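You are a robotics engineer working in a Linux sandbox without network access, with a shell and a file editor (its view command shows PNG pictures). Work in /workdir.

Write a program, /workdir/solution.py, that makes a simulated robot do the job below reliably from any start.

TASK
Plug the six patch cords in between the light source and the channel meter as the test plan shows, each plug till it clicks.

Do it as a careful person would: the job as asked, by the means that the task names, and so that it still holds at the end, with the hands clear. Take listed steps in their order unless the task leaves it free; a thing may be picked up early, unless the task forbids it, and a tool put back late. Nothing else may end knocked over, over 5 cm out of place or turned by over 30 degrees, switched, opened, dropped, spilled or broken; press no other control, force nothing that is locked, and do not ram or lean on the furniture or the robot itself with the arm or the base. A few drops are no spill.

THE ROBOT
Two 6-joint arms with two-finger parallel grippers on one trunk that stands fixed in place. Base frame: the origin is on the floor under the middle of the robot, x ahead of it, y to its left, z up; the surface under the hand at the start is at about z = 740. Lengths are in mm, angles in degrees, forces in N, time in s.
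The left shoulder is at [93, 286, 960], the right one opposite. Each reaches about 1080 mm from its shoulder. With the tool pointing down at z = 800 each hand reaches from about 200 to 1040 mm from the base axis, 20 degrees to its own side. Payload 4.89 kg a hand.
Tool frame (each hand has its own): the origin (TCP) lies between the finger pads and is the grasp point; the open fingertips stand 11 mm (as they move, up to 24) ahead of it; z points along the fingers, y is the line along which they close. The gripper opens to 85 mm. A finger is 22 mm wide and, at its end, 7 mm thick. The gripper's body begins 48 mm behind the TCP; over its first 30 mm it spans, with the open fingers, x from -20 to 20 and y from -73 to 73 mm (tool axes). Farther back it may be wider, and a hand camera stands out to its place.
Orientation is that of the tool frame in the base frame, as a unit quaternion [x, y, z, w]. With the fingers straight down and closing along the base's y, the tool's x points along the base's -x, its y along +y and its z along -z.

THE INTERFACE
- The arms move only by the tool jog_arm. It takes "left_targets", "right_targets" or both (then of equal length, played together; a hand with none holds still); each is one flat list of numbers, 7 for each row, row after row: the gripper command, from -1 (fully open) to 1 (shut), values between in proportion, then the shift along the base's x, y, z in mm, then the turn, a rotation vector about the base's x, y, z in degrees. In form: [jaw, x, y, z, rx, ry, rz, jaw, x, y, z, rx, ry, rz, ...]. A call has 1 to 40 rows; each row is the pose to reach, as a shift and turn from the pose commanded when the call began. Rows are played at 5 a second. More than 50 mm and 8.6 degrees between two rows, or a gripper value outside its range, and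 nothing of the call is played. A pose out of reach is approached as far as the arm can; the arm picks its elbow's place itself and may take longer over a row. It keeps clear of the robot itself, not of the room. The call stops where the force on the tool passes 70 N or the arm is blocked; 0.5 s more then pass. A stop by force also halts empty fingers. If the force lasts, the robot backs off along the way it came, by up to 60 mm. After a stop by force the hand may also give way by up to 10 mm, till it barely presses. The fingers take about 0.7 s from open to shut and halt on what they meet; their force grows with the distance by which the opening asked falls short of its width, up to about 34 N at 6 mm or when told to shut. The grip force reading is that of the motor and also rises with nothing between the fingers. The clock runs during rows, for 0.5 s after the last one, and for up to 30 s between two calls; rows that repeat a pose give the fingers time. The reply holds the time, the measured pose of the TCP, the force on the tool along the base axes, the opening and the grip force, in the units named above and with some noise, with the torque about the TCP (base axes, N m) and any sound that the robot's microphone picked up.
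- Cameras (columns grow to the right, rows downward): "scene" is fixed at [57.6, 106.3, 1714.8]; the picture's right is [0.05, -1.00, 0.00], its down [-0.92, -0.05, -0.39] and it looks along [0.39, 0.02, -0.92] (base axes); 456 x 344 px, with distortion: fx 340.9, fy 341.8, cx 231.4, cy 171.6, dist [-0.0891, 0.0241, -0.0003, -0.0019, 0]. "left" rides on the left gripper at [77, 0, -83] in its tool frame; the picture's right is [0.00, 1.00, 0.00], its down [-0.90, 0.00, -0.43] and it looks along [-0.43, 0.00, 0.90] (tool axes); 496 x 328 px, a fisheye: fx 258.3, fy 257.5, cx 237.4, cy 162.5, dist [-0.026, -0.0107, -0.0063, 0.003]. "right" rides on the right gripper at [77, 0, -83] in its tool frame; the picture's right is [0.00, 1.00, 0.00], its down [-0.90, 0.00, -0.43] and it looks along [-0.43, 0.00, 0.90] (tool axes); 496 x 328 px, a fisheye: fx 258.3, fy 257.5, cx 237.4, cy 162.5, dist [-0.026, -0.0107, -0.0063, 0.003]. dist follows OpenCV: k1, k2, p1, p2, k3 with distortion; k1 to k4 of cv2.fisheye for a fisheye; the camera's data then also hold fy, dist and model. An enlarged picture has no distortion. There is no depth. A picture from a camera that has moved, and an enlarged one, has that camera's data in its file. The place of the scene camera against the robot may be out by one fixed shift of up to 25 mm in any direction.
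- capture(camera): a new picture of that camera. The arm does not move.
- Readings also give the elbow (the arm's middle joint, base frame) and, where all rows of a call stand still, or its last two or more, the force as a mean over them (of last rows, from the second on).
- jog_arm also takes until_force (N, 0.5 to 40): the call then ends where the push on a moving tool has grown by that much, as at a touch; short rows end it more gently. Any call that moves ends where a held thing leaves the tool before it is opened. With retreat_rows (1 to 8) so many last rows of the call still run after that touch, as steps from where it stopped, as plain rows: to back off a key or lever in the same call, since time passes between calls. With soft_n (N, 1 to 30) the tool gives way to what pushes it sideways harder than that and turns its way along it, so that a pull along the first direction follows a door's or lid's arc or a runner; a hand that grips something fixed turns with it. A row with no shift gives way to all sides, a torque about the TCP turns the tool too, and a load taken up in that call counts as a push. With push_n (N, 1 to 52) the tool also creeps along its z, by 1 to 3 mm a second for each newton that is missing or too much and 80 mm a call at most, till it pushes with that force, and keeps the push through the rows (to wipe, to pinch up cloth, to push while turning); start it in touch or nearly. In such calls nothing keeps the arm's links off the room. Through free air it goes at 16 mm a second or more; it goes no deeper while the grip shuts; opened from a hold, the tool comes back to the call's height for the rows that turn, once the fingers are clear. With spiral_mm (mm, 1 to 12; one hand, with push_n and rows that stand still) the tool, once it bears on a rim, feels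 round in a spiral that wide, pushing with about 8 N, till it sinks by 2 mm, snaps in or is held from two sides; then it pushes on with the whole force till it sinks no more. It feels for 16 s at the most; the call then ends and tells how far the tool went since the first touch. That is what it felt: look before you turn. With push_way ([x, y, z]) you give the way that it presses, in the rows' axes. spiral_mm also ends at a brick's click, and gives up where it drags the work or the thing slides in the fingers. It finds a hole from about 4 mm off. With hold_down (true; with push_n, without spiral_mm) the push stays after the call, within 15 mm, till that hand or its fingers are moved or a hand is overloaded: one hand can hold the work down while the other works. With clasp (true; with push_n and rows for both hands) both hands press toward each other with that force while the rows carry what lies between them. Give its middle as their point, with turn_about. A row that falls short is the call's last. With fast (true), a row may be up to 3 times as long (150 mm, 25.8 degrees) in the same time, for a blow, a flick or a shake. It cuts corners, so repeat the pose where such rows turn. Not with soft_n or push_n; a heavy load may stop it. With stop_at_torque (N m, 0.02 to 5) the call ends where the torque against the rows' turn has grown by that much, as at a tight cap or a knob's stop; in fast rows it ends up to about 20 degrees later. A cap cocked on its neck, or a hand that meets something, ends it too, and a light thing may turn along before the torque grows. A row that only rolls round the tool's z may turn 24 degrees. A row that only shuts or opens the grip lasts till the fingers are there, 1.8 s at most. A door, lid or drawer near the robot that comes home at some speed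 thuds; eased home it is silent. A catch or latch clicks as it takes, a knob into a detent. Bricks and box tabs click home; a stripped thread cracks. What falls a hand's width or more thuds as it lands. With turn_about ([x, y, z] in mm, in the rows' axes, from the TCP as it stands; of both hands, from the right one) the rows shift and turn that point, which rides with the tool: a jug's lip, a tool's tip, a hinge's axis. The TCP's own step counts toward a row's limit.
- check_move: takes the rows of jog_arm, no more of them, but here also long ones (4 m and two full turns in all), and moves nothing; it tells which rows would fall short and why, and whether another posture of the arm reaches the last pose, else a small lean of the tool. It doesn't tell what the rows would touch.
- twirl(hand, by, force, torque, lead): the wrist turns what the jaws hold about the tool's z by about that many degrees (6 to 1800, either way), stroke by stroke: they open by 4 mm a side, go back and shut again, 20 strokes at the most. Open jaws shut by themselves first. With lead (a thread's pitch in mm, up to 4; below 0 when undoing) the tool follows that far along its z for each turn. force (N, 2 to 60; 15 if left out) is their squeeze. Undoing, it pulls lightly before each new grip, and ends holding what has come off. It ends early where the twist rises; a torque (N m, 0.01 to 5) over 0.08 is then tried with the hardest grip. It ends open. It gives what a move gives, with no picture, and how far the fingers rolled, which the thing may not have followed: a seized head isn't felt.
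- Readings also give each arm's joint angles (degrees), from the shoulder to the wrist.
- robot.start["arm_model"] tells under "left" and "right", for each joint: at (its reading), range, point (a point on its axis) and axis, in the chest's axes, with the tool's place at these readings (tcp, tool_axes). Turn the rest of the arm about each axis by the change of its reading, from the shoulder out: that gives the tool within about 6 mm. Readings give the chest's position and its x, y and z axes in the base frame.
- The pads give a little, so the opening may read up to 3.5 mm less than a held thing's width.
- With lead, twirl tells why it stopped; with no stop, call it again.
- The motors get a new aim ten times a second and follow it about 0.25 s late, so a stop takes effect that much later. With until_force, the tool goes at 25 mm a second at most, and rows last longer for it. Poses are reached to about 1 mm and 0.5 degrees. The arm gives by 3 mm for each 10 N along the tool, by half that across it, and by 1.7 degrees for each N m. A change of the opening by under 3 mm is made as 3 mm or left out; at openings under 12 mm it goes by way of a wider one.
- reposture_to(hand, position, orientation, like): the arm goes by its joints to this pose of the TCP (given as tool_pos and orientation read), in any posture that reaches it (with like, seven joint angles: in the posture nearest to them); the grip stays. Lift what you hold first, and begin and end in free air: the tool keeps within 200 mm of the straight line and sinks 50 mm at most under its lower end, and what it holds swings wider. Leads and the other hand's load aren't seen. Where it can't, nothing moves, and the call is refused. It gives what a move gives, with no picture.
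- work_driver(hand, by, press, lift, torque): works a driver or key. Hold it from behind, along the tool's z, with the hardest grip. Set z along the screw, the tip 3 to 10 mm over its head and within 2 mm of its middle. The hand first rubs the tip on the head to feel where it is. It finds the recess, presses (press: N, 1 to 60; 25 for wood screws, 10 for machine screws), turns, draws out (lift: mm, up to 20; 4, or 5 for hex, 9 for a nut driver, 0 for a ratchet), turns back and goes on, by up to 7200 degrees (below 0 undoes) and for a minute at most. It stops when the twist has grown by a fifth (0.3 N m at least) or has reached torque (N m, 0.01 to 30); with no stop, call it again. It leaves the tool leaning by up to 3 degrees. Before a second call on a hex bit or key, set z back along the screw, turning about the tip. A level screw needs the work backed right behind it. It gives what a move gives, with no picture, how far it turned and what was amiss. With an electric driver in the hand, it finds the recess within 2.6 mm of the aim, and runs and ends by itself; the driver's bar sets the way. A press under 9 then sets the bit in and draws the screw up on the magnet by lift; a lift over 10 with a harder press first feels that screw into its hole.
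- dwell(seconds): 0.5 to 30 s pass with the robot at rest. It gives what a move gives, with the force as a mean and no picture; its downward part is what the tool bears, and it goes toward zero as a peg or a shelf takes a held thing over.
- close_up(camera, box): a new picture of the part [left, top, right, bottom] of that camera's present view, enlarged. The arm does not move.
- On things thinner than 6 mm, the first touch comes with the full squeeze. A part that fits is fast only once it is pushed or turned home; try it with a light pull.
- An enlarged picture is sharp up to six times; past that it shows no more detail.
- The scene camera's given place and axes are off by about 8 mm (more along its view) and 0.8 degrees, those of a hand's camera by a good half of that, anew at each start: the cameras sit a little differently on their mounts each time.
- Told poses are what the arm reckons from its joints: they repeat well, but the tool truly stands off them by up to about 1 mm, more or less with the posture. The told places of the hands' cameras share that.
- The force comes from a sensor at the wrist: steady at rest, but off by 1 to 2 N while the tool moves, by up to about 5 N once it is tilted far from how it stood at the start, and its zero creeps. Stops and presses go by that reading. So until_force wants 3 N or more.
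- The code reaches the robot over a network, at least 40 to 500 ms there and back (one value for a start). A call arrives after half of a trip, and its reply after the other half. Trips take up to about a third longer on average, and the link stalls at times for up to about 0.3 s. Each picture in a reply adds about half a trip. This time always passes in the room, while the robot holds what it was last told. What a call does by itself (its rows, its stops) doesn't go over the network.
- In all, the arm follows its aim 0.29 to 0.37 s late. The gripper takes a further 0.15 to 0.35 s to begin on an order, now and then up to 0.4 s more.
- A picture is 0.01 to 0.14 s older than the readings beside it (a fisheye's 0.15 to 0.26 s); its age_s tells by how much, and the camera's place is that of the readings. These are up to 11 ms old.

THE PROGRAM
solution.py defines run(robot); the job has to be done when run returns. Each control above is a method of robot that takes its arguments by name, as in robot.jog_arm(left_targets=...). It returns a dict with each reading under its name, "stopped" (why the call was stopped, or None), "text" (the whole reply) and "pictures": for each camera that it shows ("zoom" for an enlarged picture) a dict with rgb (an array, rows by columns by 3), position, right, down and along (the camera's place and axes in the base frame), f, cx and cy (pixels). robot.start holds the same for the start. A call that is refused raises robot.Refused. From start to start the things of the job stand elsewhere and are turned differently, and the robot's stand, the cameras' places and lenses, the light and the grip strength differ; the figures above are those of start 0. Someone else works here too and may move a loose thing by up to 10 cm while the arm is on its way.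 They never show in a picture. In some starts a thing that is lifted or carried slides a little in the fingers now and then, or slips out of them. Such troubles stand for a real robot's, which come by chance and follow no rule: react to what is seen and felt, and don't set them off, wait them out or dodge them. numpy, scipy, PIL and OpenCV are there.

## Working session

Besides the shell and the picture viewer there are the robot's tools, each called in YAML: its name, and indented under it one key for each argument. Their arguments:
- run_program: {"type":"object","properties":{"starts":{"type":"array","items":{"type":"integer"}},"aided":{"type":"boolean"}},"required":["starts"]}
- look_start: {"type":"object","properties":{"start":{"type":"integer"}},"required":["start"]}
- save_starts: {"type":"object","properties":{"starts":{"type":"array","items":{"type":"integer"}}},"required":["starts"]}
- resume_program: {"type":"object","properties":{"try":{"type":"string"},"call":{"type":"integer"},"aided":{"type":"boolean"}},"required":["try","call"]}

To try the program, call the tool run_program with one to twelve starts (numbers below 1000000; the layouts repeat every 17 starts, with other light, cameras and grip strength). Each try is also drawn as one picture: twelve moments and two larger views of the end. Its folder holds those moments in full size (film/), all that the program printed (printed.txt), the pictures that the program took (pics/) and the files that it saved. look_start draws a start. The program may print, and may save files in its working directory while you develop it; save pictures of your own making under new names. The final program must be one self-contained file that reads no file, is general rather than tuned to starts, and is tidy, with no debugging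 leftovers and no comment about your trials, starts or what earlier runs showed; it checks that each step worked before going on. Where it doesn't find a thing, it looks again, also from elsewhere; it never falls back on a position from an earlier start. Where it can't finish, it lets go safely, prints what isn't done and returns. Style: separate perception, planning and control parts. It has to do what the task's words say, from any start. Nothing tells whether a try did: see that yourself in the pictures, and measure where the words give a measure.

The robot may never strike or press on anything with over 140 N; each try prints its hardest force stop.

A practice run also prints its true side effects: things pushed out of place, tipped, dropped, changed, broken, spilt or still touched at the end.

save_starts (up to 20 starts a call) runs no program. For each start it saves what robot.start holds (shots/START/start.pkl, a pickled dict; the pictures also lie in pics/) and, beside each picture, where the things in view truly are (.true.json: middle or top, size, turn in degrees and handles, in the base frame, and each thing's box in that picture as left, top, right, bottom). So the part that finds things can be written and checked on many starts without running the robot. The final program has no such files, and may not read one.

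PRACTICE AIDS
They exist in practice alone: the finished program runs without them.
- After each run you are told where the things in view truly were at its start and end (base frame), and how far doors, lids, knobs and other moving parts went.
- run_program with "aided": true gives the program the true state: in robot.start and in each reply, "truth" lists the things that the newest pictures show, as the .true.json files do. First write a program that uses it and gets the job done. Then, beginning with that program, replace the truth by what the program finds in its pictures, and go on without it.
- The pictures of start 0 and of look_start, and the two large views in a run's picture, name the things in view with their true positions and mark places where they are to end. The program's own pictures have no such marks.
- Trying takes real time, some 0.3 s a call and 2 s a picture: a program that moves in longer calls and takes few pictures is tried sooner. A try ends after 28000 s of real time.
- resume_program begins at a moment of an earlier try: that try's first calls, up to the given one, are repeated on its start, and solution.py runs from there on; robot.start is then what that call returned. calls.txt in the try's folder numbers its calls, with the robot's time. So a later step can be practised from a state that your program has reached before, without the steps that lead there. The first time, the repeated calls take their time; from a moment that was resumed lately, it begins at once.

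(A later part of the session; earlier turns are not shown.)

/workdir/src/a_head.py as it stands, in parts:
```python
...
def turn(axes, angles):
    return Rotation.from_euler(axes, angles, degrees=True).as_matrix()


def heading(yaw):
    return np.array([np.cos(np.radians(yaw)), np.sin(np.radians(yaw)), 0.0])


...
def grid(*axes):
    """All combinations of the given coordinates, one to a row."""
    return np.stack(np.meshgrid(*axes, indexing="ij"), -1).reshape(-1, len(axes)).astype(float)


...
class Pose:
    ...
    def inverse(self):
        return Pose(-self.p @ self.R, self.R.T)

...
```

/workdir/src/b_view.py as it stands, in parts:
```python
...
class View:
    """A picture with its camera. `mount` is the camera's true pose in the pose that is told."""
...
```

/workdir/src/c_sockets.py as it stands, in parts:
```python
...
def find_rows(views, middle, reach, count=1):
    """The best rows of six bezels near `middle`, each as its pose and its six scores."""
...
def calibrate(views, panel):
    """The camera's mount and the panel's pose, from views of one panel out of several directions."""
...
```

```bash
cd /workdir; cat > src/m_arm.py <<'EOF'
# ----------------------------------------------------------------------------------------------
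# Control: one arm
# ----------------------------------------------------------------------------------------------
FULL_OPENING = 85.0


def tool_axes(yaw, tilt, roll=0.0):
    """Fingers down, leaning `tilt` forward along the heading `yaw` and rolled about it; the camera is behind."""
    return turn("ZXY", [yaw, roll, -tilt]) @ np.diag([-1.0, 1.0, -1.0])


class Arm:
    """Keeps track of one arm's commanded and measured state, moves it and takes its pictures."""

    def __init__(self, robot, side):
        self.robot, self.side = robot, side
        self.note(robot.start)
        self.aim = self.pose
        self.jaw = self.opening
        self.lens = robot.start["pictures"][side]
        self.camera = self.pose.inverse @ View(self.lens).told
        self.mount = IDENTITY

    def note(self, reply):
        side = self.side
        self.pose = Pose(np.array(reply[f"{side}_tool_pos"], float),
                         Rotation.from_quat(reply[f"{side}_orientation"]).as_matrix())
        self.force = np.array(reply.get(f"{side}_mean force", reply[f"{side}_wrist_force"]), float)
        self.opening = float(reply[f"{side}_opening"])
        self.heard = str(reply.get("heard") or "")
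        self.stopped = reply.get("stopped")

    def rows(self, poses):
        jaw = float(np.clip(1 - 2 * self.jaw / FULL_OPENING, -1, 1))
        return [float(value) for pose in poses for value in
                (jaw, *(pose.p - self.aim.p), *Rotation.from_matrix(pose.R @ self.aim.R.T).as_rotvec(degrees=True))]

    def reaches(self, *targets):
        reply = self.robot.check_move(**{f"{self.side}_targets": self.rows(targets)})
        return "fall short" not in reply["text"]

    def move(self, *targets, step=45.0, rest=0, jaw=None, **options):
        """Go through the poses in straight lines. Returns False if the move was stopped on its way."""
        if jaw is not None:
            self.jaw = jaw
        poses, last = [], self.aim
        for target in targets or [self.aim]:
            twist = Rotation.from_matrix(target.R @ last.R.T).as_rotvec()
            count = max(1, int(np.ceil(max(np.linalg.norm(target.p - last.p) / step,
                                           np.degrees(np.linalg.norm(twist)) / 8.0))))
            poses += [Pose(last.p + (target.p - last.p) * k / count,
                           Rotation.from_rotvec(twist * k / count).as_matrix() @ last.R) for k in range(1, count + 1)]
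            last = target
        poses += [last] * rest
        heard = ""
        for first in range(0, len(poses), 40):
            part = poses[first:first + 40]
            self.note(self.robot.jog_arm(**{f"{self.side}_targets": self.rows(part)}, **options))
            self.heard = heard = heard + self.heard
            self.aim = self.halt_on([self.aim] + part) if self.stopped else part[-1]
            if self.stopped:
                break
        if np.linalg.norm(self.pose.p - self.aim.p) > 8.0:
            self.aim = self.pose
            return False
        return not self.stopped

    def halt_on(self, poses):
        """After a stop the commanded pose lies on the rows' line, as far along as the tool got."""
        best = self.pose
        nearest = 3.0
        for a, b in zip(poses, poses[1:]):
            line = b.p - a.p
            share = np.clip((self.pose.p - a.p) @ line / max(line @ line, 1e-9), 0, 1)
            distance = np.linalg.norm(a.p + share * line - self.pose.p)
            if distance < nearest:
                nearest = distance
                best = Pose(a.p + share * line, a.R if np.allclose(a.R, b.R) else self.pose.R)
        return best

    def viewpoint(self, target, yaw, dip, distance, raised=0.0):
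        """The tool pose whose camera sees `target` from that heading and dip, `raised` above the picture's middle."""
        lean = np.degrees(np.arccos(self.camera.R[2, 2]))
        axes = tool_axes(yaw, 90.0 - dip - lean + raised)
        sight = heading(yaw) * np.cos(np.radians(dip)) - UP * np.sin(np.radians(dip))
        return Pose(np.asarray(target, float) - sight * distance - axes @ (self.camera @ self.mount).p, axes)

    def look(self, points, margin=4):
        """An enlarged picture of the part of the view that holds the points."""
        lens = View(self.lens)
        pixels = lens.pixels((self.pose @ self.camera @ self.mount).inverse(points))
        low, high = pixels.min(axis=0) - margin, pixels.max(axis=0) + margin
        half = np.minimum(np.maximum((high - low) / 2, 41), lens.size / 2 - 1)
        middle = np.clip((low + high) / 2, half, lens.size - 1 - half)
        box = [int(round(v)) for v in (*(middle - half), *(middle + half))]
        return View(self.robot.close_up(camera=self.side, box=box)["pictures"]["zoom"], self.mount)


EOF
cat > dev/e5.py <<'EOF'
def run(robot):
    arms={s:Arm(robot,s) for s in ('left','right')}
    park={'left':Pose(np.array([480,500,1080.]),tool_axes(0,0)),'right':Pose(np.array([480,-470,1080.]),tool_axes(0,0))}
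    arms['right'].move(park['right'])
    a=arms['left']; mid=np.array([590,40,785.])
    a.move(a.viewpoint(mid,0,48,400,5),rest=1)
    vs=[a.look(mid+grid([-110,110],[y-130,y+130],[0])) for y in (-240,0,240)]
    rows=sorted(find_rows(vs,mid,(130,290),2),key=lambda r:-r[0].p[1]); print(rows)
    out={}
    for side,(panel,_) in zip(('left','right'),rows):
        a=arms[side]; vs=[]
        for yaw,dip,dist in [(0,62,230),(35,45,230),(20,28,240),(-20,28,240),(-35,45,230),(0,40,200)]:
            a.move(a.viewpoint(panel.p,panel.yaw+yaw,dip,dist,4),rest=1); print(side,a.pose.p-a.aim.p)
            vs.append(a.look(panel(grid([-8,8],[-112,112],[-15,15]))))
        mount,pose,err=calibrate(vs,panel)
        print(side,mount.p,Rotation.from_matrix(mount.R).as_rotvec(degrees=True),pose.p,pose.yaw,err)
        a.mount=mount; out[side]=(mount.p,mount.R,pose.p,pose.R)
        if side=='right':
            t=[t for t in robot.start['truth'] if t['name']=='purple plug'][-1]; c=np.array(t['centre']); y=t['yaw']+90
            for yaw,dip,dist in [(0,90,170),(0,50,160),(60,40,170),(90,30,180),(-90,30,180),(-60,45,170),(125,65,200)]:
                a.move(a.viewpoint(c,y+yaw,dip,dist,0),rest=1)
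                a.look(c+grid([-20,20],[-20,20],[0]))
            a.move(a.viewpoint(c,0,60,300,0))
        a.move(park[side])
    import pickle; pickle.dump(out,open('cal.pkl','wb'))
EOF
cat src/*.py dev/e5.py > solution.py
```

```text
(no output)
```

run_program:
  starts: [0,22]
  aided: true

```text
start 0: the program ran to its end; ended at 58 s after 46 calls; force stops 0; side effects: none; picture: runs/007_start0/film.png
truly, at the start (base frame, mm): orange patch cord middle [318.0, 304.0, 742.0]; orange plug middle [455.0, 322.0, 745.0], turned -93.0 degrees; orange plug middle [452.0, 274.0, 745.0], turned -93.0 degrees; blue patch cord middle [347.0, 202.0, 742.0]; blue plug middle [484.0, 220.0, 745.0], turned -93.0 degrees; blue plug middle [481.0, 172.0, 745.0], turned -93.0 degrees; teal patch cord middle [306.0, 76.0, 742.0]; teal plug middle [433.0, 129.0, 745.0], turned -77.0 degrees; teal plug middle [444.0, 82.0, 745.0], turned -77.0 degrees; green patch cord middle [315.0, -65.0, 742.0]; green plug middle [421.0, 22.0, 745.0], turned -67.0 degrees; green plug middle [446.0, -20.0, 745.0], turned -62.0 degrees; purple patch cord middle [329.0, -77.0, 743.0]; purple plug middle [467.0, -68.0, 745.0], turned -98.0 degrees; purple plug middle [461.0, -117.0, 745.0], turned -95.0 degrees; yellow patch cord middle [333.0, -243.0, 742.0]
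truly, at the end (base frame, mm): orange patch cord middle [318.0, 304.0, 742.0]; orange plug middle [455.0, 322.0, 745.0], turned -93.0 degrees; orange plug middle [452.0, 274.0, 745.0], turned -93.0 degrees; blue patch cord middle [347.0, 202.0, 742.0]; blue plug middle [484.0, 220.0, 745.0], turned -93.0 degrees; blue plug middle [481.0, 172.0, 745.0], turned -93.0 degrees; teal patch cord middle [306.0, 76.0, 742.0]; teal plug middle [433.0, 129.0, 745.0], turned -77.0 degrees; teal plug middle [444.0, 82.0, 745.0], turned -77.0 degrees; green patch cord middle [315.0, -65.0, 742.0]; green plug middle [421.0, 22.0, 745.0], turned -67.0 degrees; green plug middle [446.0, -20.0, 745.0], turned -62.0 degrees; purple patch cord middle [329.0, -77.0, 743.0]; purple plug middle [467.0, -68.0, 745.0], turned -98.0 degrees; purple plug middle [461.0, -117.0, 745.0], turned -95.0 degrees; yellow patch cord middle [333.0, -243.0, 742.0]
[(Pose(p=array([547., 185., 785.]), R=array([[1., 0., 0.],
       [0., 1., 0.],
       [0., 0., 1.]])), array([0.73162407, 0.83630115, 0.7744943 , 0.86807394, 0.93757707,
       0.9411431 ], dtype=float32)), (Pose(p=array([535. , -80.5, 785. ]), R=array([[ 0.99939083,  0.0348995 ,  0.        ],
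       [-0.0348995 ,  0.99939083, -0.        ],
       [-0.        ,  0.        ,  1.        ]])), array([0.9384941 , 0.997141  , 0.9845414 , 0.80152756, 0.77274156,
       0.8086468 ], dtype=float32))]
left [-0.1541649   0.13299997  0.00950958]
left [-0.36851064  0.09026049  0.41185704]
left [0.04787847 0.16815222 0.11692265]
left [0.20204775 0.1059289  0.21692265]
left [-0.24536992 -0.20002692  0.51185704]
left [-0.40230566  0.03299997  0.76714079]
left [ 3.02843717  1.41082657 -3.51416469] [ 0.56134733 -0.11830337 -0.06946761] [542.86580401 187.87085761 784.94328874] 0.12083092996075467 0.2161176689664936
right [ 0.11488732 -0.0333871  -0.26402299]
right [ 0.10785989 -0.44891055  0.75597221]
right [-0.32360991 -0.56499461  0.0748303 ]
right [ 0.33045009 -0.32991804 -0.1251697 ]
right [-0.24653637  0.05803981  0.35597221]
right [-0.1486155  -0.15879177  0.34558415]
right [-1.56176712 -4.88604759  4.48243893] [0.19804804 0.02488319 0.00993184] [534.04955433 -77.24930048 784.97052639] -1.7567559975697777 0.2295977361191352

start 22: the program ran to its end; ended at 82 s after 46 calls; force stops 0; side effects: none; picture: runs/007_start22/film.png
truly, at the start (base frame, mm): orange patch cord middle [361.0, 307.0, 742.0]; orange plug middle [498.0, 322.0, 745.0], turned -94.0 degrees; orange plug middle [495.0, 274.0, 745.0], turned -94.0 degrees; blue patch cord middle [380.0, 217.0, 742.0]; blue plug middle [517.0, 231.0, 745.0], turned -94.0 degrees; blue plug middle [514.0, 183.0, 745.0], turned -94.0 degrees; teal patch cord middle [368.0, 115.0, 742.0]; teal plug middle [506.0, 121.0, 745.0], turned -98.0 degrees; teal plug middle [499.0, 73.0, 745.0], turned -98.0 degrees; green patch cord middle [371.0, -13.0, 742.0]; green plug middle [506.0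, 17.0, 745.0], turned -88.0 degrees; green plug middle [508.0, -31.0, 745.0], turned -88.0 degrees; purple patch cord middle [383.0, -96.0, 742.0]; purple plug middle [517.0, -67.0, 745.0], turned -88.0 degrees; purple plug middle [519.0, -115.0, 745.0], turned -88.0 degrees; yellow patch cord middle [361.0, -173.0, 742.0]
truly, at the end (base frame, mm): orange patch cord middle [361.0, 307.0, 742.0]; orange plug middle [498.0, 322.0, 745.0], turned -94.0 degrees; orange plug middle [495.0, 274.0, 745.0], turned -94.0 degrees; blue patch cord middle [380.0, 217.0, 742.0]; blue plug middle [517.0, 231.0, 745.0], turned -94.0 degrees; blue plug middle [514.0, 183.0, 745.0], turned -94.0 degrees; teal patch cord middle [368.0, 115.0, 742.0]; teal plug middle [506.0, 121.0, 745.0], turned -98.0 degrees; teal plug middle [499.0, 73.0, 745.0], turned -98.0 degrees; green patch cord middle [371.0, -13.0, 742.0]; green plug middle [506.0, 17.0, 745.0], turned -88.0 degrees; green plug middle [508.0, -31.0, 745.0], turned -88.0 degrees; purple patch cord middle [383.0, -96.0, 742.0]; purple plug middle [517.0, -67.0, 745.0], turned -88.0 degrees; purple plug middle [519.0, -115.0, 745.0], turned -88.0 degrees; yellow patch cord middle [361.0, -173.0, 742.0]
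[(Pose(p=array([608.5, 195.5, 785. ]), R=array([[ 0.9998477 , -0.01745241,  0.        ],
       [ 0.01745241,  0.9998477 ,  0.        ],
       [ 0.        ,  0.        ,  1.        ]])), array([0.98718643, 0.880075  , 0.97507066, 0.962353  , 1.        ,
       0.9784568 ], dtype=float32)), (Pose(p=array([613. , -74.5, 785. ]), R=array([[ 0.9945219 ,  0.10452846,  0.        ],
       [-0.10452846,  0.9945219 , -0.        ],
       [-0.        ,  0.        ,  1.        ]])), array([0.98720926, 0.93983525, 0.9808879 , 0.99259484, 0.99714386,
       0.9870652 ], dtype=float32))]
left [0.58957762 0.39424161 0.52308942]
left [-0.35439633 -0.11459859  0.14917646]
left [-0.35665821 -0.11246538  0.35724217]
left [0.15772498 0.02471254 0.05724217]
left [-0.2275565   0.05263344  0.54917646]
left [0.06324439 0.0057215  0.03735258]
left [ 0.67326686 -1.40995433 -4.16116683] [ 0.54294442 -0.13009631  0.04143389] [601.8329442  195.42913623 785.24790424] 0.8449449872297439 0.2141977413707849
right [-0.74912102  0.61428084 -0.38235673]
right [ 0.36919067 -0.26823952  0.7701415 ]
right [-0.16204309 -0.25341487  0.58530816]
right [-0.28487967  0.38358219  0.48530816]
right [ 0.04878676 -0.20075113 -0.0298585 ]
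right [0.10427988 0.2597395  0.33266184]
right [-1.50180539  2.17898277  3.22048387] [ 0.35875759 -0.27007142  0.21326932] [606.06481916 -73.93700964 785.46254315] -5.341372076099036 0.22162752556072499
```

```bash
cd /workdir && ls . src dev runs && cat src/a_head.py src/b_view.py
```

```text
.:
dev
pics
runs
shots
solution.py
src
start0
v

dev:
base.py
cam.py
e1.py
e2.py
e3.py
e4.py
e5.py
lib.py
mont.py

runs:
002_start9
003_start0
004_start0
005_start0
006_start18
006_start20
006_start22
006_start26
006_start27
006_start28
006_start29
006_start30
007_start0
007_start22

src:
a_head.py
b_view.py
c_sockets.py
m_arm.py
"""Plug six patch cords in between a light source and a channel meter, as the test plan shows.

Lengths are in mm and angles in degrees, in the robot's base frame unless stated otherwise.
"""
import itertools
from dataclasses import dataclass, field, replace
from functools import cached_property

import cv2
import numpy as np
from scipy import ndimage
from scipy.optimize import least_squares, linear_sum_assignment
from scipy.spatial.transform import Rotation

# ----------------------------------------------------------------------------------------------
# Shapes of the things
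# ----------------------------------------------------------------------------------------------
BENCH_Z = 740.0

# An instrument. Its frame: origin in the middle of the socket row, x into the panel, y to the left.
CASE_WIDTH, CASE_DEPTH, CASE_HEIGHT = 250.0, 135.0, 92.0
SOCKET_HEIGHT = 45.0
SOCKET_Y = 36.0 * np.array([2.5, 1.5, 0.5, -0.5, -1.5, -2.5])
BEZEL_HALF = (11.3, 7.8)
RIM_HALF = (6.9, 4.3)

HUES = {"orange": 24, "yellow": 48, "green": 135, "aqua": 186, "blue": 221, "violet": 283}

UP = np.array([0.0, 0.0, 1.0])


# ----------------------------------------------------------------------------------------------
# Geometry
# ----------------------------------------------------------------------------------------------
def turn(axes, angles):
    return Rotation.from_euler(axes, angles, degrees=True).as_matrix()


def heading(yaw):
    return np.array([np.cos(np.radians(yaw)), np.sin(np.radians(yaw)), 0.0])


def wrap(angle):
    return (angle + 180.0) % 360.0 - 180.0


def grid(*axes):
    """All combinations of the given coordinates, one to a row."""
    return np.stack(np.meshgrid(*axes, indexing="ij"), -1).reshape(-1, len(axes)).astype(float)


@dataclass
class Pose:
    p: np.ndarray
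    R: np.ndarray

    def __call__(self, points):
        return np.asarray(points, float) @ self.R.T + self.p

    def __matmul__(self, other):
        return Pose(self(other.p), self.R @ other.R)

    @property
    def inverse(self):
        return Pose(-self.p @ self.R, self.R.T)

    @property
    def yaw(self):
        return float(np.degrees(np.arctan2(self.R[1, 0], self.R[0, 0])))

    def shifted(self, shift):
        return Pose(self.p + shift, self.R)

    def nudged(self, step):
        """This pose after a shift (first three) and a turn (last three) in its own axes."""
        return self @ Pose(np.asarray(step[:3], float), Rotation.from_rotvec(step[3:], degrees=True).as_matrix())


IDENTITY = Pose(np.zeros(3), np.eye(3))


def level_pose(x, y, z, yaw):
    return Pose(np.array([x, y, z], float), turn("z", yaw))


# ----------------------------------------------------------------------------------------------
# Perception: pictures
# ----------------------------------------------------------------------------------------------
def ramp(value, low, high):
    return np.clip((value - low) / (high - low), 0.0, 1.0)


class View:
    """A picture with its camera. `mount` is the camera's true pose in the pose that is told."""

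    def __init__(self, picture, mount=IDENTITY):
        self.picture = picture
        axes = np.array([picture["right"], picture["down"], picture["along"]], float).T
        self.told = Pose(np.array(picture["position"], float), Rotation.from_matrix(axes).as_matrix())
        self.pose = self.told @ mount
        self.size = np.array(picture["rgb"].shape[1::-1])
        self.focal = np.array([picture["f"], picture.get("fy", picture["f"])], float)
        self.centre = np.array([picture["cx"], picture["cy"]], float)
        self.colours = {}

    def pixels(self, local):
        """Pixels of points that are given in the camera's axes."""
        if self.picture.get("model") == "fisheye":
            radius = np.hypot(local[..., 0], local[..., 1]) + 1e-9
            angle = np.arctan2(radius, local[..., 2])
            bent = angle * np.polyval([*np.asarray(self.picture["dist"])[3::-1], 1.0], angle ** 2)
            return local[..., :2] * (bent / radius)[..., None] * self.focal + self.centre
        return local[..., :2] / np.maximum(local[..., 2:], 1e-3) * self.focal + self.centre

    def project(self, points):
        return self.pixels(self.pose.inverse(points))

    def on_level(self, pixels, z):
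        """Where the rays of an enlarged picture's pixels meet the height z."""
        flat = (np.asarray(pixels, float) - self.centre) / self.focal
        rays = np.concatenate([flat, np.ones_like(flat[..., :1])], -1) @ self.pose.R.T
        return self.pose.p + rays * (z - self.pose.p[2]) / rays[..., 2:]

    def shows(self, pixels, margin=0):
        return np.all((pixels >= margin) & (pixels <= self.size - 1 - margin), axis=-1)

    @staticmethod
    def read(layer, pixels, outside=0.0):
        return ndimage.map_coordinates(layer, [pixels[..., 1], pixels[..., 0]], order=1, cval=outside)

    def sample(self, layer, points, outside=0.0):
        return self.read(layer, self.project(points), outside)

    @cached_property
    def rgb(self):
        return cv2.GaussianBlur(np.asarray(self.picture["rgb"], np.float32) / 255, (0, 0), 0.8)

    @cached_property
    def hsv(self):
        return np.moveaxis(cv2.cvtColor(self.rgb, cv2.COLOR_RGB2HSV), -1, 0)

    @cached_property
    def grey(self):
        return self.rgb.mean(axis=2)

    @cached_property
    def whiteness(self):
        return self.rgb.min(axis=2)

    @cached_property
    def teal(self):
        return self.rgb[..., 1] - self.rgb[..., 0]

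    @cached_property
    def bezel(self):
        hue, saturation, _ = self.hsv
        return ramp(np.abs(hue - HUES["aqua"]), 24, 12) * ramp(saturation, 0.15, 0.4)

    def colour(self, name):
        """How surely each pixel has a cord's colour, from 0 to 1."""
        if name not in self.colours:
            hue, saturation, value = self.hsv
            if name in ("orange", "yellow"):
                # Where red is clipped, orange drifts toward yellow; yellow clips in green as well.
                border = 37 + 9 * ramp(value, 0.96, 0.995) * ramp(self.rgb[..., 1], 0.88, 0.8)
                hue = wrap(hue)
                near = (ramp(hue, 0, 10) * ramp(hue - border, 2, -2) if name == "orange"
                        else ramp(hue, 80, 66) * ramp(hue - border, -2, 2))
            else:
                width = {"green": 30, "aqua": 20, "blue": 20, "violet": 35}[name]
                near = ramp(np.abs(hue - HUES[name]), width, width - 8)
            least = {"orange": 0.38, "yellow": 0.3, "blue": 0.33}.get(name, 0.22)
            self.colours[name] = (near * ramp(saturation, least, least + 0.13) * ramp(value, 0.1, 0.2))
        return self.colours[name]


@dataclass
class Edges:
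    """Edge points seen in one view: each model point belongs on the line through `pixels` across `normals`."""
    view: View
    points: np.ndarray
    pixels: np.ndarray
    normals: np.ndarray
    mm_per_pixel: np.ndarray

    def misfit(self, pose, mount=None):
        camera = self.view.pose if mount is None else self.view.told @ mount
        seen = self.view.pixels((camera.inverse @ pose)(self.points))
        return np.sum((seen - self.pixels) * self.normals, axis=1) * self.mm_per_pixel


def find_edges(view, layer, pose, points, along, outward, reach, contrast):
    """Look from model edge points, across the edge, for the steepest fall of a layer toward the outside."""
    at = view.project(pose(points))
    tangent = view.project(pose(points + 0.1 * along)) - at
    normals = tangent[:, ::-1] * [1, -1] / (np.linalg.norm(tangent, axis=1, keepdims=True) + 1e-9)
    normals *= np.sign(np.sum((view.project(pose(points + 0.1 * outward)) - at) * normals, axis=1))[:, None]
    scale = view.pose.inverse(pose(points))[:, 2] / view.focal[0]
    if not len(points):
        return Edges(view, points, at, normals, scale)
    count = int(np.ceil(2 * max(reach / np.median(scale), 1.5))) + 3
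    steps = np.arange(-count, count + 1) * 0.5
    lines = at[:, None] + steps[:, None] * normals[:, None]
    side = normals[:, None, ::-1] * [1, -1]
    profile = sum(view.read(layer, lines + k * side, np.nan) for k in (-1.5, 0, 1.5)) / 3
    fall = np.nan_to_num(profile[:, :-4] - profile[:, 4:])
    best = 1 + np.argmax(fall[:, 1:-1], axis=1)
    before, peak, after = (fall[np.arange(len(fall)), best + k] for k in (-1, 0, 1))
    good = (peak > contrast) & (peak >= before) & (peak >= after) & view.shows(at, 3)
    offset = steps[best + 2] + 0.25 * (before - after) / np.minimum(before - 2 * peak + after, -1e-6)
    return Edges(view, points[good], (at + offset[:, None] * normals)[good], normals[good], scale[good])


def fit_pose(pose, edges, slack, softness=0.15):
    """Move a pose onto the edges. `slack` is how far each of its six coordinates may be off (0: fixed)."""
    slack = np.asarray(slack, float)
    free = slack > 0

    def moved(values):
        step = np.zeros(6)
        step[free] = values
        return pose.nudged(step)

    def residuals(values):
        trial = moved(values)
        misfit = np.concatenate([e.misfit(trial) for e in edges])
        return np.concatenate([damped(misfit / softness), values / slack[free]])

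    return moved(least_squares(residuals, np.zeros(free.sum()), max_nfev=30).x)


def damped(residuals):
    """Residuals whose squares follow the Cauchy loss, so that stray edges count little."""
    return np.sign(residuals) * np.sqrt(np.log1p(residuals ** 2))


def fitting(edges, pose, tolerance=0.3):
    return sum(int(np.sum(np.abs(e.misfit(pose)) < tolerance)) for e in edges)
```

```bash
cd /workdir && cat src/c_sockets.py src/m_arm.py dev/lib.py dev/e5.py
```

```text
# ----------------------------------------------------------------------------------------------
# Perception: instruments and camera calibration
# ----------------------------------------------------------------------------------------------
def outline(half, count):
    """Points on a rectangle in the panel's plane, with the directions along and out of its sides."""
    points, along, outward = [], [], []
    for axis, sign in itertools.product((1, 2), (-1, 1)):
        other = 3 - axis
        for share in np.linspace(-0.75, 0.75, count):
            points.append(np.eye(3)[axis] * sign * half[axis - 1] + np.eye(3)[other] * share * half[other - 1])
            along.append(np.eye(3)[other])
            outward.append(np.eye(3)[axis] * sign)
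    return np.array(points), np.array(along), np.array(outward)


def bezel_map(views, xs, ys, z):
    """How much each place at the sockets' height looks like the middle of a teal bezel."""
    ring = outline((9.1, 6.0), 3)[0]
    around = np.vstack([outline((15.0, 11.0), 3)[0], grid([0], [-3, 0, 3], [0])])
    places = grid(xs, ys, [z])[:, None]
    scores = [v.sample(v.bezel, places + ring).mean(axis=1) - v.sample(v.bezel, places + around).mean(axis=1)
              for v in views]
    return np.max(scores, axis=0).reshape(len(xs), len(ys))


def find_rows(views, middle, reach, count=1):
    """The best rows of six bezels near `middle`, each as its pose and its six scores."""
    step = 1.5
    xs = middle[0] + np.arange(-reach[0] - 24, reach[0] + 24, step)
    ys = middle[1] + np.arange(-reach[1] - 96, reach[1] + 96, step)
    scores = bezel_map(views, xs, ys, middle[2])
    trials = grid(xs[16:-16], ys[64:-64], np.arange(-15, 15.1, 1.0))
    angle = np.radians(trials[:, 2:])
    index = [(trials[:, :1] - np.sin(angle) * SOCKET_Y - xs[0]) / step,
             (trials[:, 1:2] + np.cos(angle) * SOCKET_Y - ys[0]) / step]
    each = scores[tuple(np.clip(np.rint(i).astype(int), 0, n - 1) for i, n in zip(index, scores.shape))]
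    total = each.sum(axis=1)
    rows = []
    for _ in range(count):
        best = np.argmax(total)
        x, y, yaw = trials[best]
        rows.append((level_pose(x, y, middle[2], yaw), each[best]))
        total[np.abs(trials[:, 1] - y) < CASE_WIDTH - 15] = -np.inf
    return rows


def bezel_edges(view, panel, reach, sockets=range(6)):
    outer, inner = outline(BEZEL_HALF, 5), outline(RIM_HALF, 4)
    points = np.vstack([np.vstack([outer[0], inner[0]]) + [0, SOCKET_Y[k], 0] for k in sockets])
    along = np.tile(np.vstack([outer[1], inner[1]]), (len(sockets), 1))
    outward = np.tile(np.vstack([outer[2], -inner[2]]), (len(sockets), 1))
    return find_edges(view, view.teal, panel, points, along, outward, reach, 0.03)


def refine_panel(views, panel, slack, reaches=(2.0, 1.0, 0.6)):
    """Fit a panel's pose to the bezels' edges; returns it with the number of edge points that agree."""
    for reach in reaches:
        edges = [bezel_edges(view, panel, reach) for view in views]
        panel = fit_pose(panel, edges, slack, reach / 4)
    return panel, fitting(edges, panel)


def calibrate(views, panel):
    """The camera's mount and the panel's pose, from views of one panel out of several directions."""
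    edges = []
    for view in views:
        seen, scores = find_rows([view], panel.p, (20, 16))[0]
        if np.sum(scores > 0.3) >= 3:
            seen, _ = refine_panel([view], seen, [10, 10, 10, 2, 0, 5])
            edges.append(bezel_edges(view, seen, 0.6))
    if len(edges) < 4:
        return None

    def unpack(values):
        return IDENTITY.nudged(values[:6]), panel.nudged([*values[6:9], 0, 0, values[9]])

    def residuals(values, softness):
        mount, pose = unpack(values)
        misfit = np.concatenate([e.misfit(pose, mount) for e in edges])
        return np.concatenate([damped(misfit / softness), values[:6] / [3, 3, 3, 0.3, 0.3, 0.3]])

    values = np.zeros(10)
    for softness in (3.0, 0.3):
        values = least_squares(residuals, values, args=(softness,)).x
    mount, pose = unpack(values)
    return mount, pose, float(np.median(np.abs(np.concatenate([e.misfit(pose, mount) for e in edges]))))


# ----------------------------------------------------------------------------------------------
# Control: one arm
# ----------------------------------------------------------------------------------------------
FULL_OPENING = 85.0


def tool_axes(yaw, tilt, roll=0.0):
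    """Fingers down, leaning `tilt` forward along the heading `yaw` and rolled about it; the camera is behind."""
    return turn("ZXY", [yaw, roll, -tilt]) @ np.diag([-1.0, 1.0, -1.0])


class Arm:
    """Keeps track of one arm's commanded and measured state, moves it and takes its pictures."""

    def __init__(self, robot, side):
        self.robot, self.side = robot, side
        self.note(robot.start)
        self.aim = self.pose
        self.jaw = self.opening
        self.lens = robot.start["pictures"][side]
        self.camera = self.pose.inverse @ View(self.lens).told
        self.mount = IDENTITY

    def note(self, reply):
        side = self.side
        self.pose = Pose(np.array(reply[f"{side}_tool_pos"], float),
                         Rotation.from_quat(reply[f"{side}_orientation"]).as_matrix())
        self.force = np.array(reply.get(f"{side}_mean force", reply[f"{side}_wrist_force"]), float)
        self.opening = float(reply[f"{side}_opening"])
        self.heard = str(reply.get("heard") or "")
        self.stopped = reply.get("stopped")

    def rows(self, poses):
        jaw = float(np.clip(1 - 2 * self.jaw / FULL_OPENING, -1, 1))
        return [float(value) for pose in poses for value in
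                (jaw, *(pose.p - self.aim.p), *Rotation.from_matrix(pose.R @ self.aim.R.T).as_rotvec(degrees=True))]

    def reaches(self, *targets):
        reply = self.robot.check_move(**{f"{self.side}_targets": self.rows(targets)})
        return "fall short" not in reply["text"]

    def move(self, *targets, step=45.0, rest=0, jaw=None, **options):
        """Go through the poses in straight lines. Returns False if the move was stopped on its way."""
        if jaw is not None:
            self.jaw = jaw
        poses, last = [], self.aim
        for target in targets or [self.aim]:
            twist = Rotation.from_matrix(target.R @ last.R.T).as_rotvec()
            count = max(1, int(np.ceil(max(np.linalg.norm(target.p - last.p) / step,
                                           np.degrees(np.linalg.norm(twist)) / 8.0))))
            poses += [Pose(last.p + (target.p - last.p) * k / count,
                           Rotation.from_rotvec(twist * k / count).as_matrix() @ last.R) for k in range(1, count + 1)]
            last = target
        poses += [last] * rest
        heard = ""
        for first in range(0, len(poses), 40):
            part = poses[first:first + 40]
            self.note(self.robot.jog_arm(**{f"{self.side}_targets": self.rows(part)}, **options))
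            self.heard = heard = heard + self.heard
            self.aim = self.halt_on([self.aim] + part) if self.stopped else part[-1]
            if self.stopped:
                break
        if np.linalg.norm(self.pose.p - self.aim.p) > 8.0:
            self.aim = self.pose
            return False
        return not self.stopped

    def halt_on(self, poses):
        """After a stop the commanded pose lies on the rows' line, as far along as the tool got."""
        best = self.pose
        nearest = 3.0
        for a, b in zip(poses, poses[1:]):
            line = b.p - a.p
            share = np.clip((self.pose.p - a.p) @ line / max(line @ line, 1e-9), 0, 1)
            distance = np.linalg.norm(a.p + share * line - self.pose.p)
            if distance < nearest:
                nearest = distance
                best = Pose(a.p + share * line, a.R if np.allclose(a.R, b.R) else self.pose.R)
        return best

    def viewpoint(self, target, yaw, dip, distance, raised=0.0):
        """The tool pose whose camera sees `target` from that heading and dip, `raised` above the picture's middle."""
        lean = np.degrees(np.arccos(self.camera.R[2, 2]))
        axes = tool_axes(yaw, 90.0 - dip - lean + raised)
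        sight = heading(yaw) * np.cos(np.radians(dip)) - UP * np.sin(np.radians(dip))
        return Pose(np.asarray(target, float) - sight * distance - axes @ (self.camera @ self.mount).p, axes)

    def look(self, points, margin=4):
        """An enlarged picture of the part of the view that holds the points."""
        lens = View(self.lens)
        pixels = lens.pixels((self.pose @ self.camera @ self.mount).inverse(points))
        low, high = pixels.min(axis=0) - margin, pixels.max(axis=0) + margin
        half = np.minimum(np.maximum((high - low) / 2, 41), lens.size / 2 - 1)
        middle = np.clip((low + high) / 2, half, lens.size - 1 - half)
        box = [int(round(v)) for v in (*(middle - half), *(middle + half))]
        return View(self.robot.close_up(camera=self.side, box=box)["pictures"]["zoom"], self.mount)


import glob,json,pickle,sys,time,os,re
for _f in sorted(glob.glob('/workdir/src/*.py')): exec(compile(open(_f).read(),_f,'exec'))
np.set_printoptions(precision=2,suppress=True,linewidth=200)
def pic(path):
    path=re.sub(r'\.(png|json)$','',path)
    d=json.load(open(path+'.json')); d['rgb']=cv2.imread(path+'.png')[...,::-1].copy(); return d
def zooms(run): return sorted(glob.glob(f'/workdir/runs/{run}/pics/*zoom.png'))
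def save(path,rgb,s=1):
    if rgb.dtype!=np.uint8: rgb=np.clip(rgb*255,0,255).astype(np.uint8)
    if s!=1: rgb=cv2.resize(rgb,None,fx=s,fy=s,interpolation=cv2.INTER_CUBIC)
    cv2.imwrite(path,rgb[...,::-1] if rgb.ndim==3 else rgb)
def sheet(ims,path,cols=4,s=1,labels=None):
    from mont import mont
    ims=[np.clip(i*255,0,255).astype(np.uint8) if i.dtype!=np.uint8 else i for i in ims]
    ims=[np.ascontiguousarray(i[...,::-1]) if i.ndim==3 else cv2.cvtColor(i,cv2.COLOR_GRAY2BGR) for i in ims]
    mont(ims,path,cols,s,labels)
def dots(im,px,col,r=1,s=1):
    for u in np.asarray(px).reshape(-1,2):
        if np.all(np.isfinite(u)) and np.abs(u).max()<5000: cv2.circle(im,(int(round(((u[0]+.5)*s-.5)*16)),int(round(((u[1]+.5)*s-.5)*16))),int(r*16),col,-1,cv2.LINE_AA,4)
    return im
def ortho(v,pose,w,h,res):
    """pose: x -> image up, y -> image left"""
    i,j=np.meshgrid(np.arange(w),np.arange(h))
    P=pose(np.stack([(h/2-j)*res,(w/2-i)*res,0*i],-1)); uv=v.project(P).astype(np.float32)
    return cv2.remap(v.picture['rgb'],uv[...,0],uv[...,1],cv2.INTER_CUBIC)
def run(robot):
    arms={s:Arm(robot,s) for s in ('left','right')}
    park={'left':Pose(np.array([480,500,1080.]),tool_axes(0,0)),'right':Pose(np.array([480,-470,1080.]),tool_axes(0,0))}
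    arms['right'].move(park['right'])
    a=arms['left']; mid=np.array([590,40,785.])
    a.move(a.viewpoint(mid,0,48,400,5),rest=1)
    vs=[a.look(mid+grid([-110,110],[y-130,y+130],[0])) for y in (-240,0,240)]
    rows=sorted(find_rows(vs,mid,(130,290),2),key=lambda r:-r[0].p[1]); print(rows)
    out={}
    for side,(panel,_) in zip(('left','right'),rows):
        a=arms[side]; vs=[]
        for yaw,dip,dist in [(0,62,230),(35,45,230),(20,28,240),(-20,28,240),(-35,45,230),(0,40,200)]:
            a.move(a.viewpoint(panel.p,panel.yaw+yaw,dip,dist,4),rest=1); print(side,a.pose.p-a.aim.p)
            vs.append(a.look(panel(grid([-8,8],[-112,112],[-15,15]))))
        mount,pose,err=calibrate(vs,panel)
        print(side,mount.p,Rotation.from_matrix(mount.R).as_rotvec(degrees=True),pose.p,pose.yaw,err)
        a.mount=mount; out[side]=(mount.p,mount.R,pose.p,pose.R)
        if side=='right':
            t=[t for t in robot.start['truth'] if t['name']=='purple plug'][-1]; c=np.array(t['centre']); y=t['yaw']+90
            for yaw,dip,dist in [(0,90,170),(0,50,160),(60,40,170),(90,30,180),(-90,30,180),(-60,45,170),(125,65,200)]:
                a.move(a.viewpoint(c,y+yaw,dip,dist,0),rest=1)
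                a.look(c+grid([-20,20],[-20,20],[0]))
            a.move(a.viewpoint(c,0,60,300,0))
        a.move(park[side])
    import pickle; pickle.dump(out,open('cal.pkl','wb'))
```

```bash
cd /workdir && python3 dev/mont.py v/a.png 4 0.8 $(ls runs/007_start0/pics/*zoom.png | tail -7) && python3 dev/mont.py v/b.png 4 0.8 $(ls runs/007_start22/pics/*zoom.png | tail -7) && ls runs/007_start0 runs/007_start0/pics | head -60; cat dev/mont.py
```

```text
runs/007_start0:
cal.pkl
calls.txt
film
film.png
pics
printed.txt
solution.py

runs/007_start0/pics:
000_left.json
000_left.png
000_right.json
000_right.png
000_scene.json
000_scene.png
004_zoom.json
004_zoom.png
005_zoom.json
005_zoom.png
006_zoom.json
006_zoom.png
008_zoom.json
008_zoom.png
011_zoom.json
011_zoom.png
013_zoom.json
013_zoom.png
015_zoom.json
015_zoom.png
018_zoom.json
018_zoom.png
020_zoom.json
020_zoom.png
024_zoom.json
024_zoom.png
026_zoom.json
026_zoom.png
029_zoom.json
029_zoom.png
031_zoom.json
031_zoom.png
034_zoom.json
034_zoom.png
036_zoom.json
036_zoom.png
038_zoom.json
038_zoom.png
041_zoom.json
041_zoom.png
043_zoom.json
043_zoom.png
045_zoom.json
045_zoom.png
048_zoom.json
048_zoom.png
050_zoom.json
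050_zoom.png
052_zoom.json
052_zoom.png
import sys,cv2,numpy as np
def mont(files,out,cols=3,scale=1.3,labels=None):
    ims=[cv2.imread(f) if isinstance(f,str) else f for f in files]
    ims=[cv2.resize(i,None,fx=scale,fy=scale,interpolation=cv2.INTER_CUBIC) for i in ims]
    h=max(i.shape[0] for i in ims); w=max(i.shape[1] for i in ims)
    cols=min(cols,len(ims)); rows=(len(ims)+cols-1)//cols
    o=np.zeros((rows*h,cols*w,3),np.uint8)
    for k,i in enumerate(ims):
        y,x=(k//cols)*h,(k%cols)*w
        o[y:y+i.shape[0],x:x+i.shape[1]]=i
        lab=labels[k] if labels else (files[k].split('/')[-1] if isinstance(files[k],str) else str(k))
        cv2.putText(o,lab,(x+5,y+15),0,0.5,(0,255,255),1)
    cv2.imwrite(out,o)
if __name__=='__main__':
    mont(sys.argv[4:],sys.argv[1],int(sys.argv[2]),float(sys.argv[3]))
```

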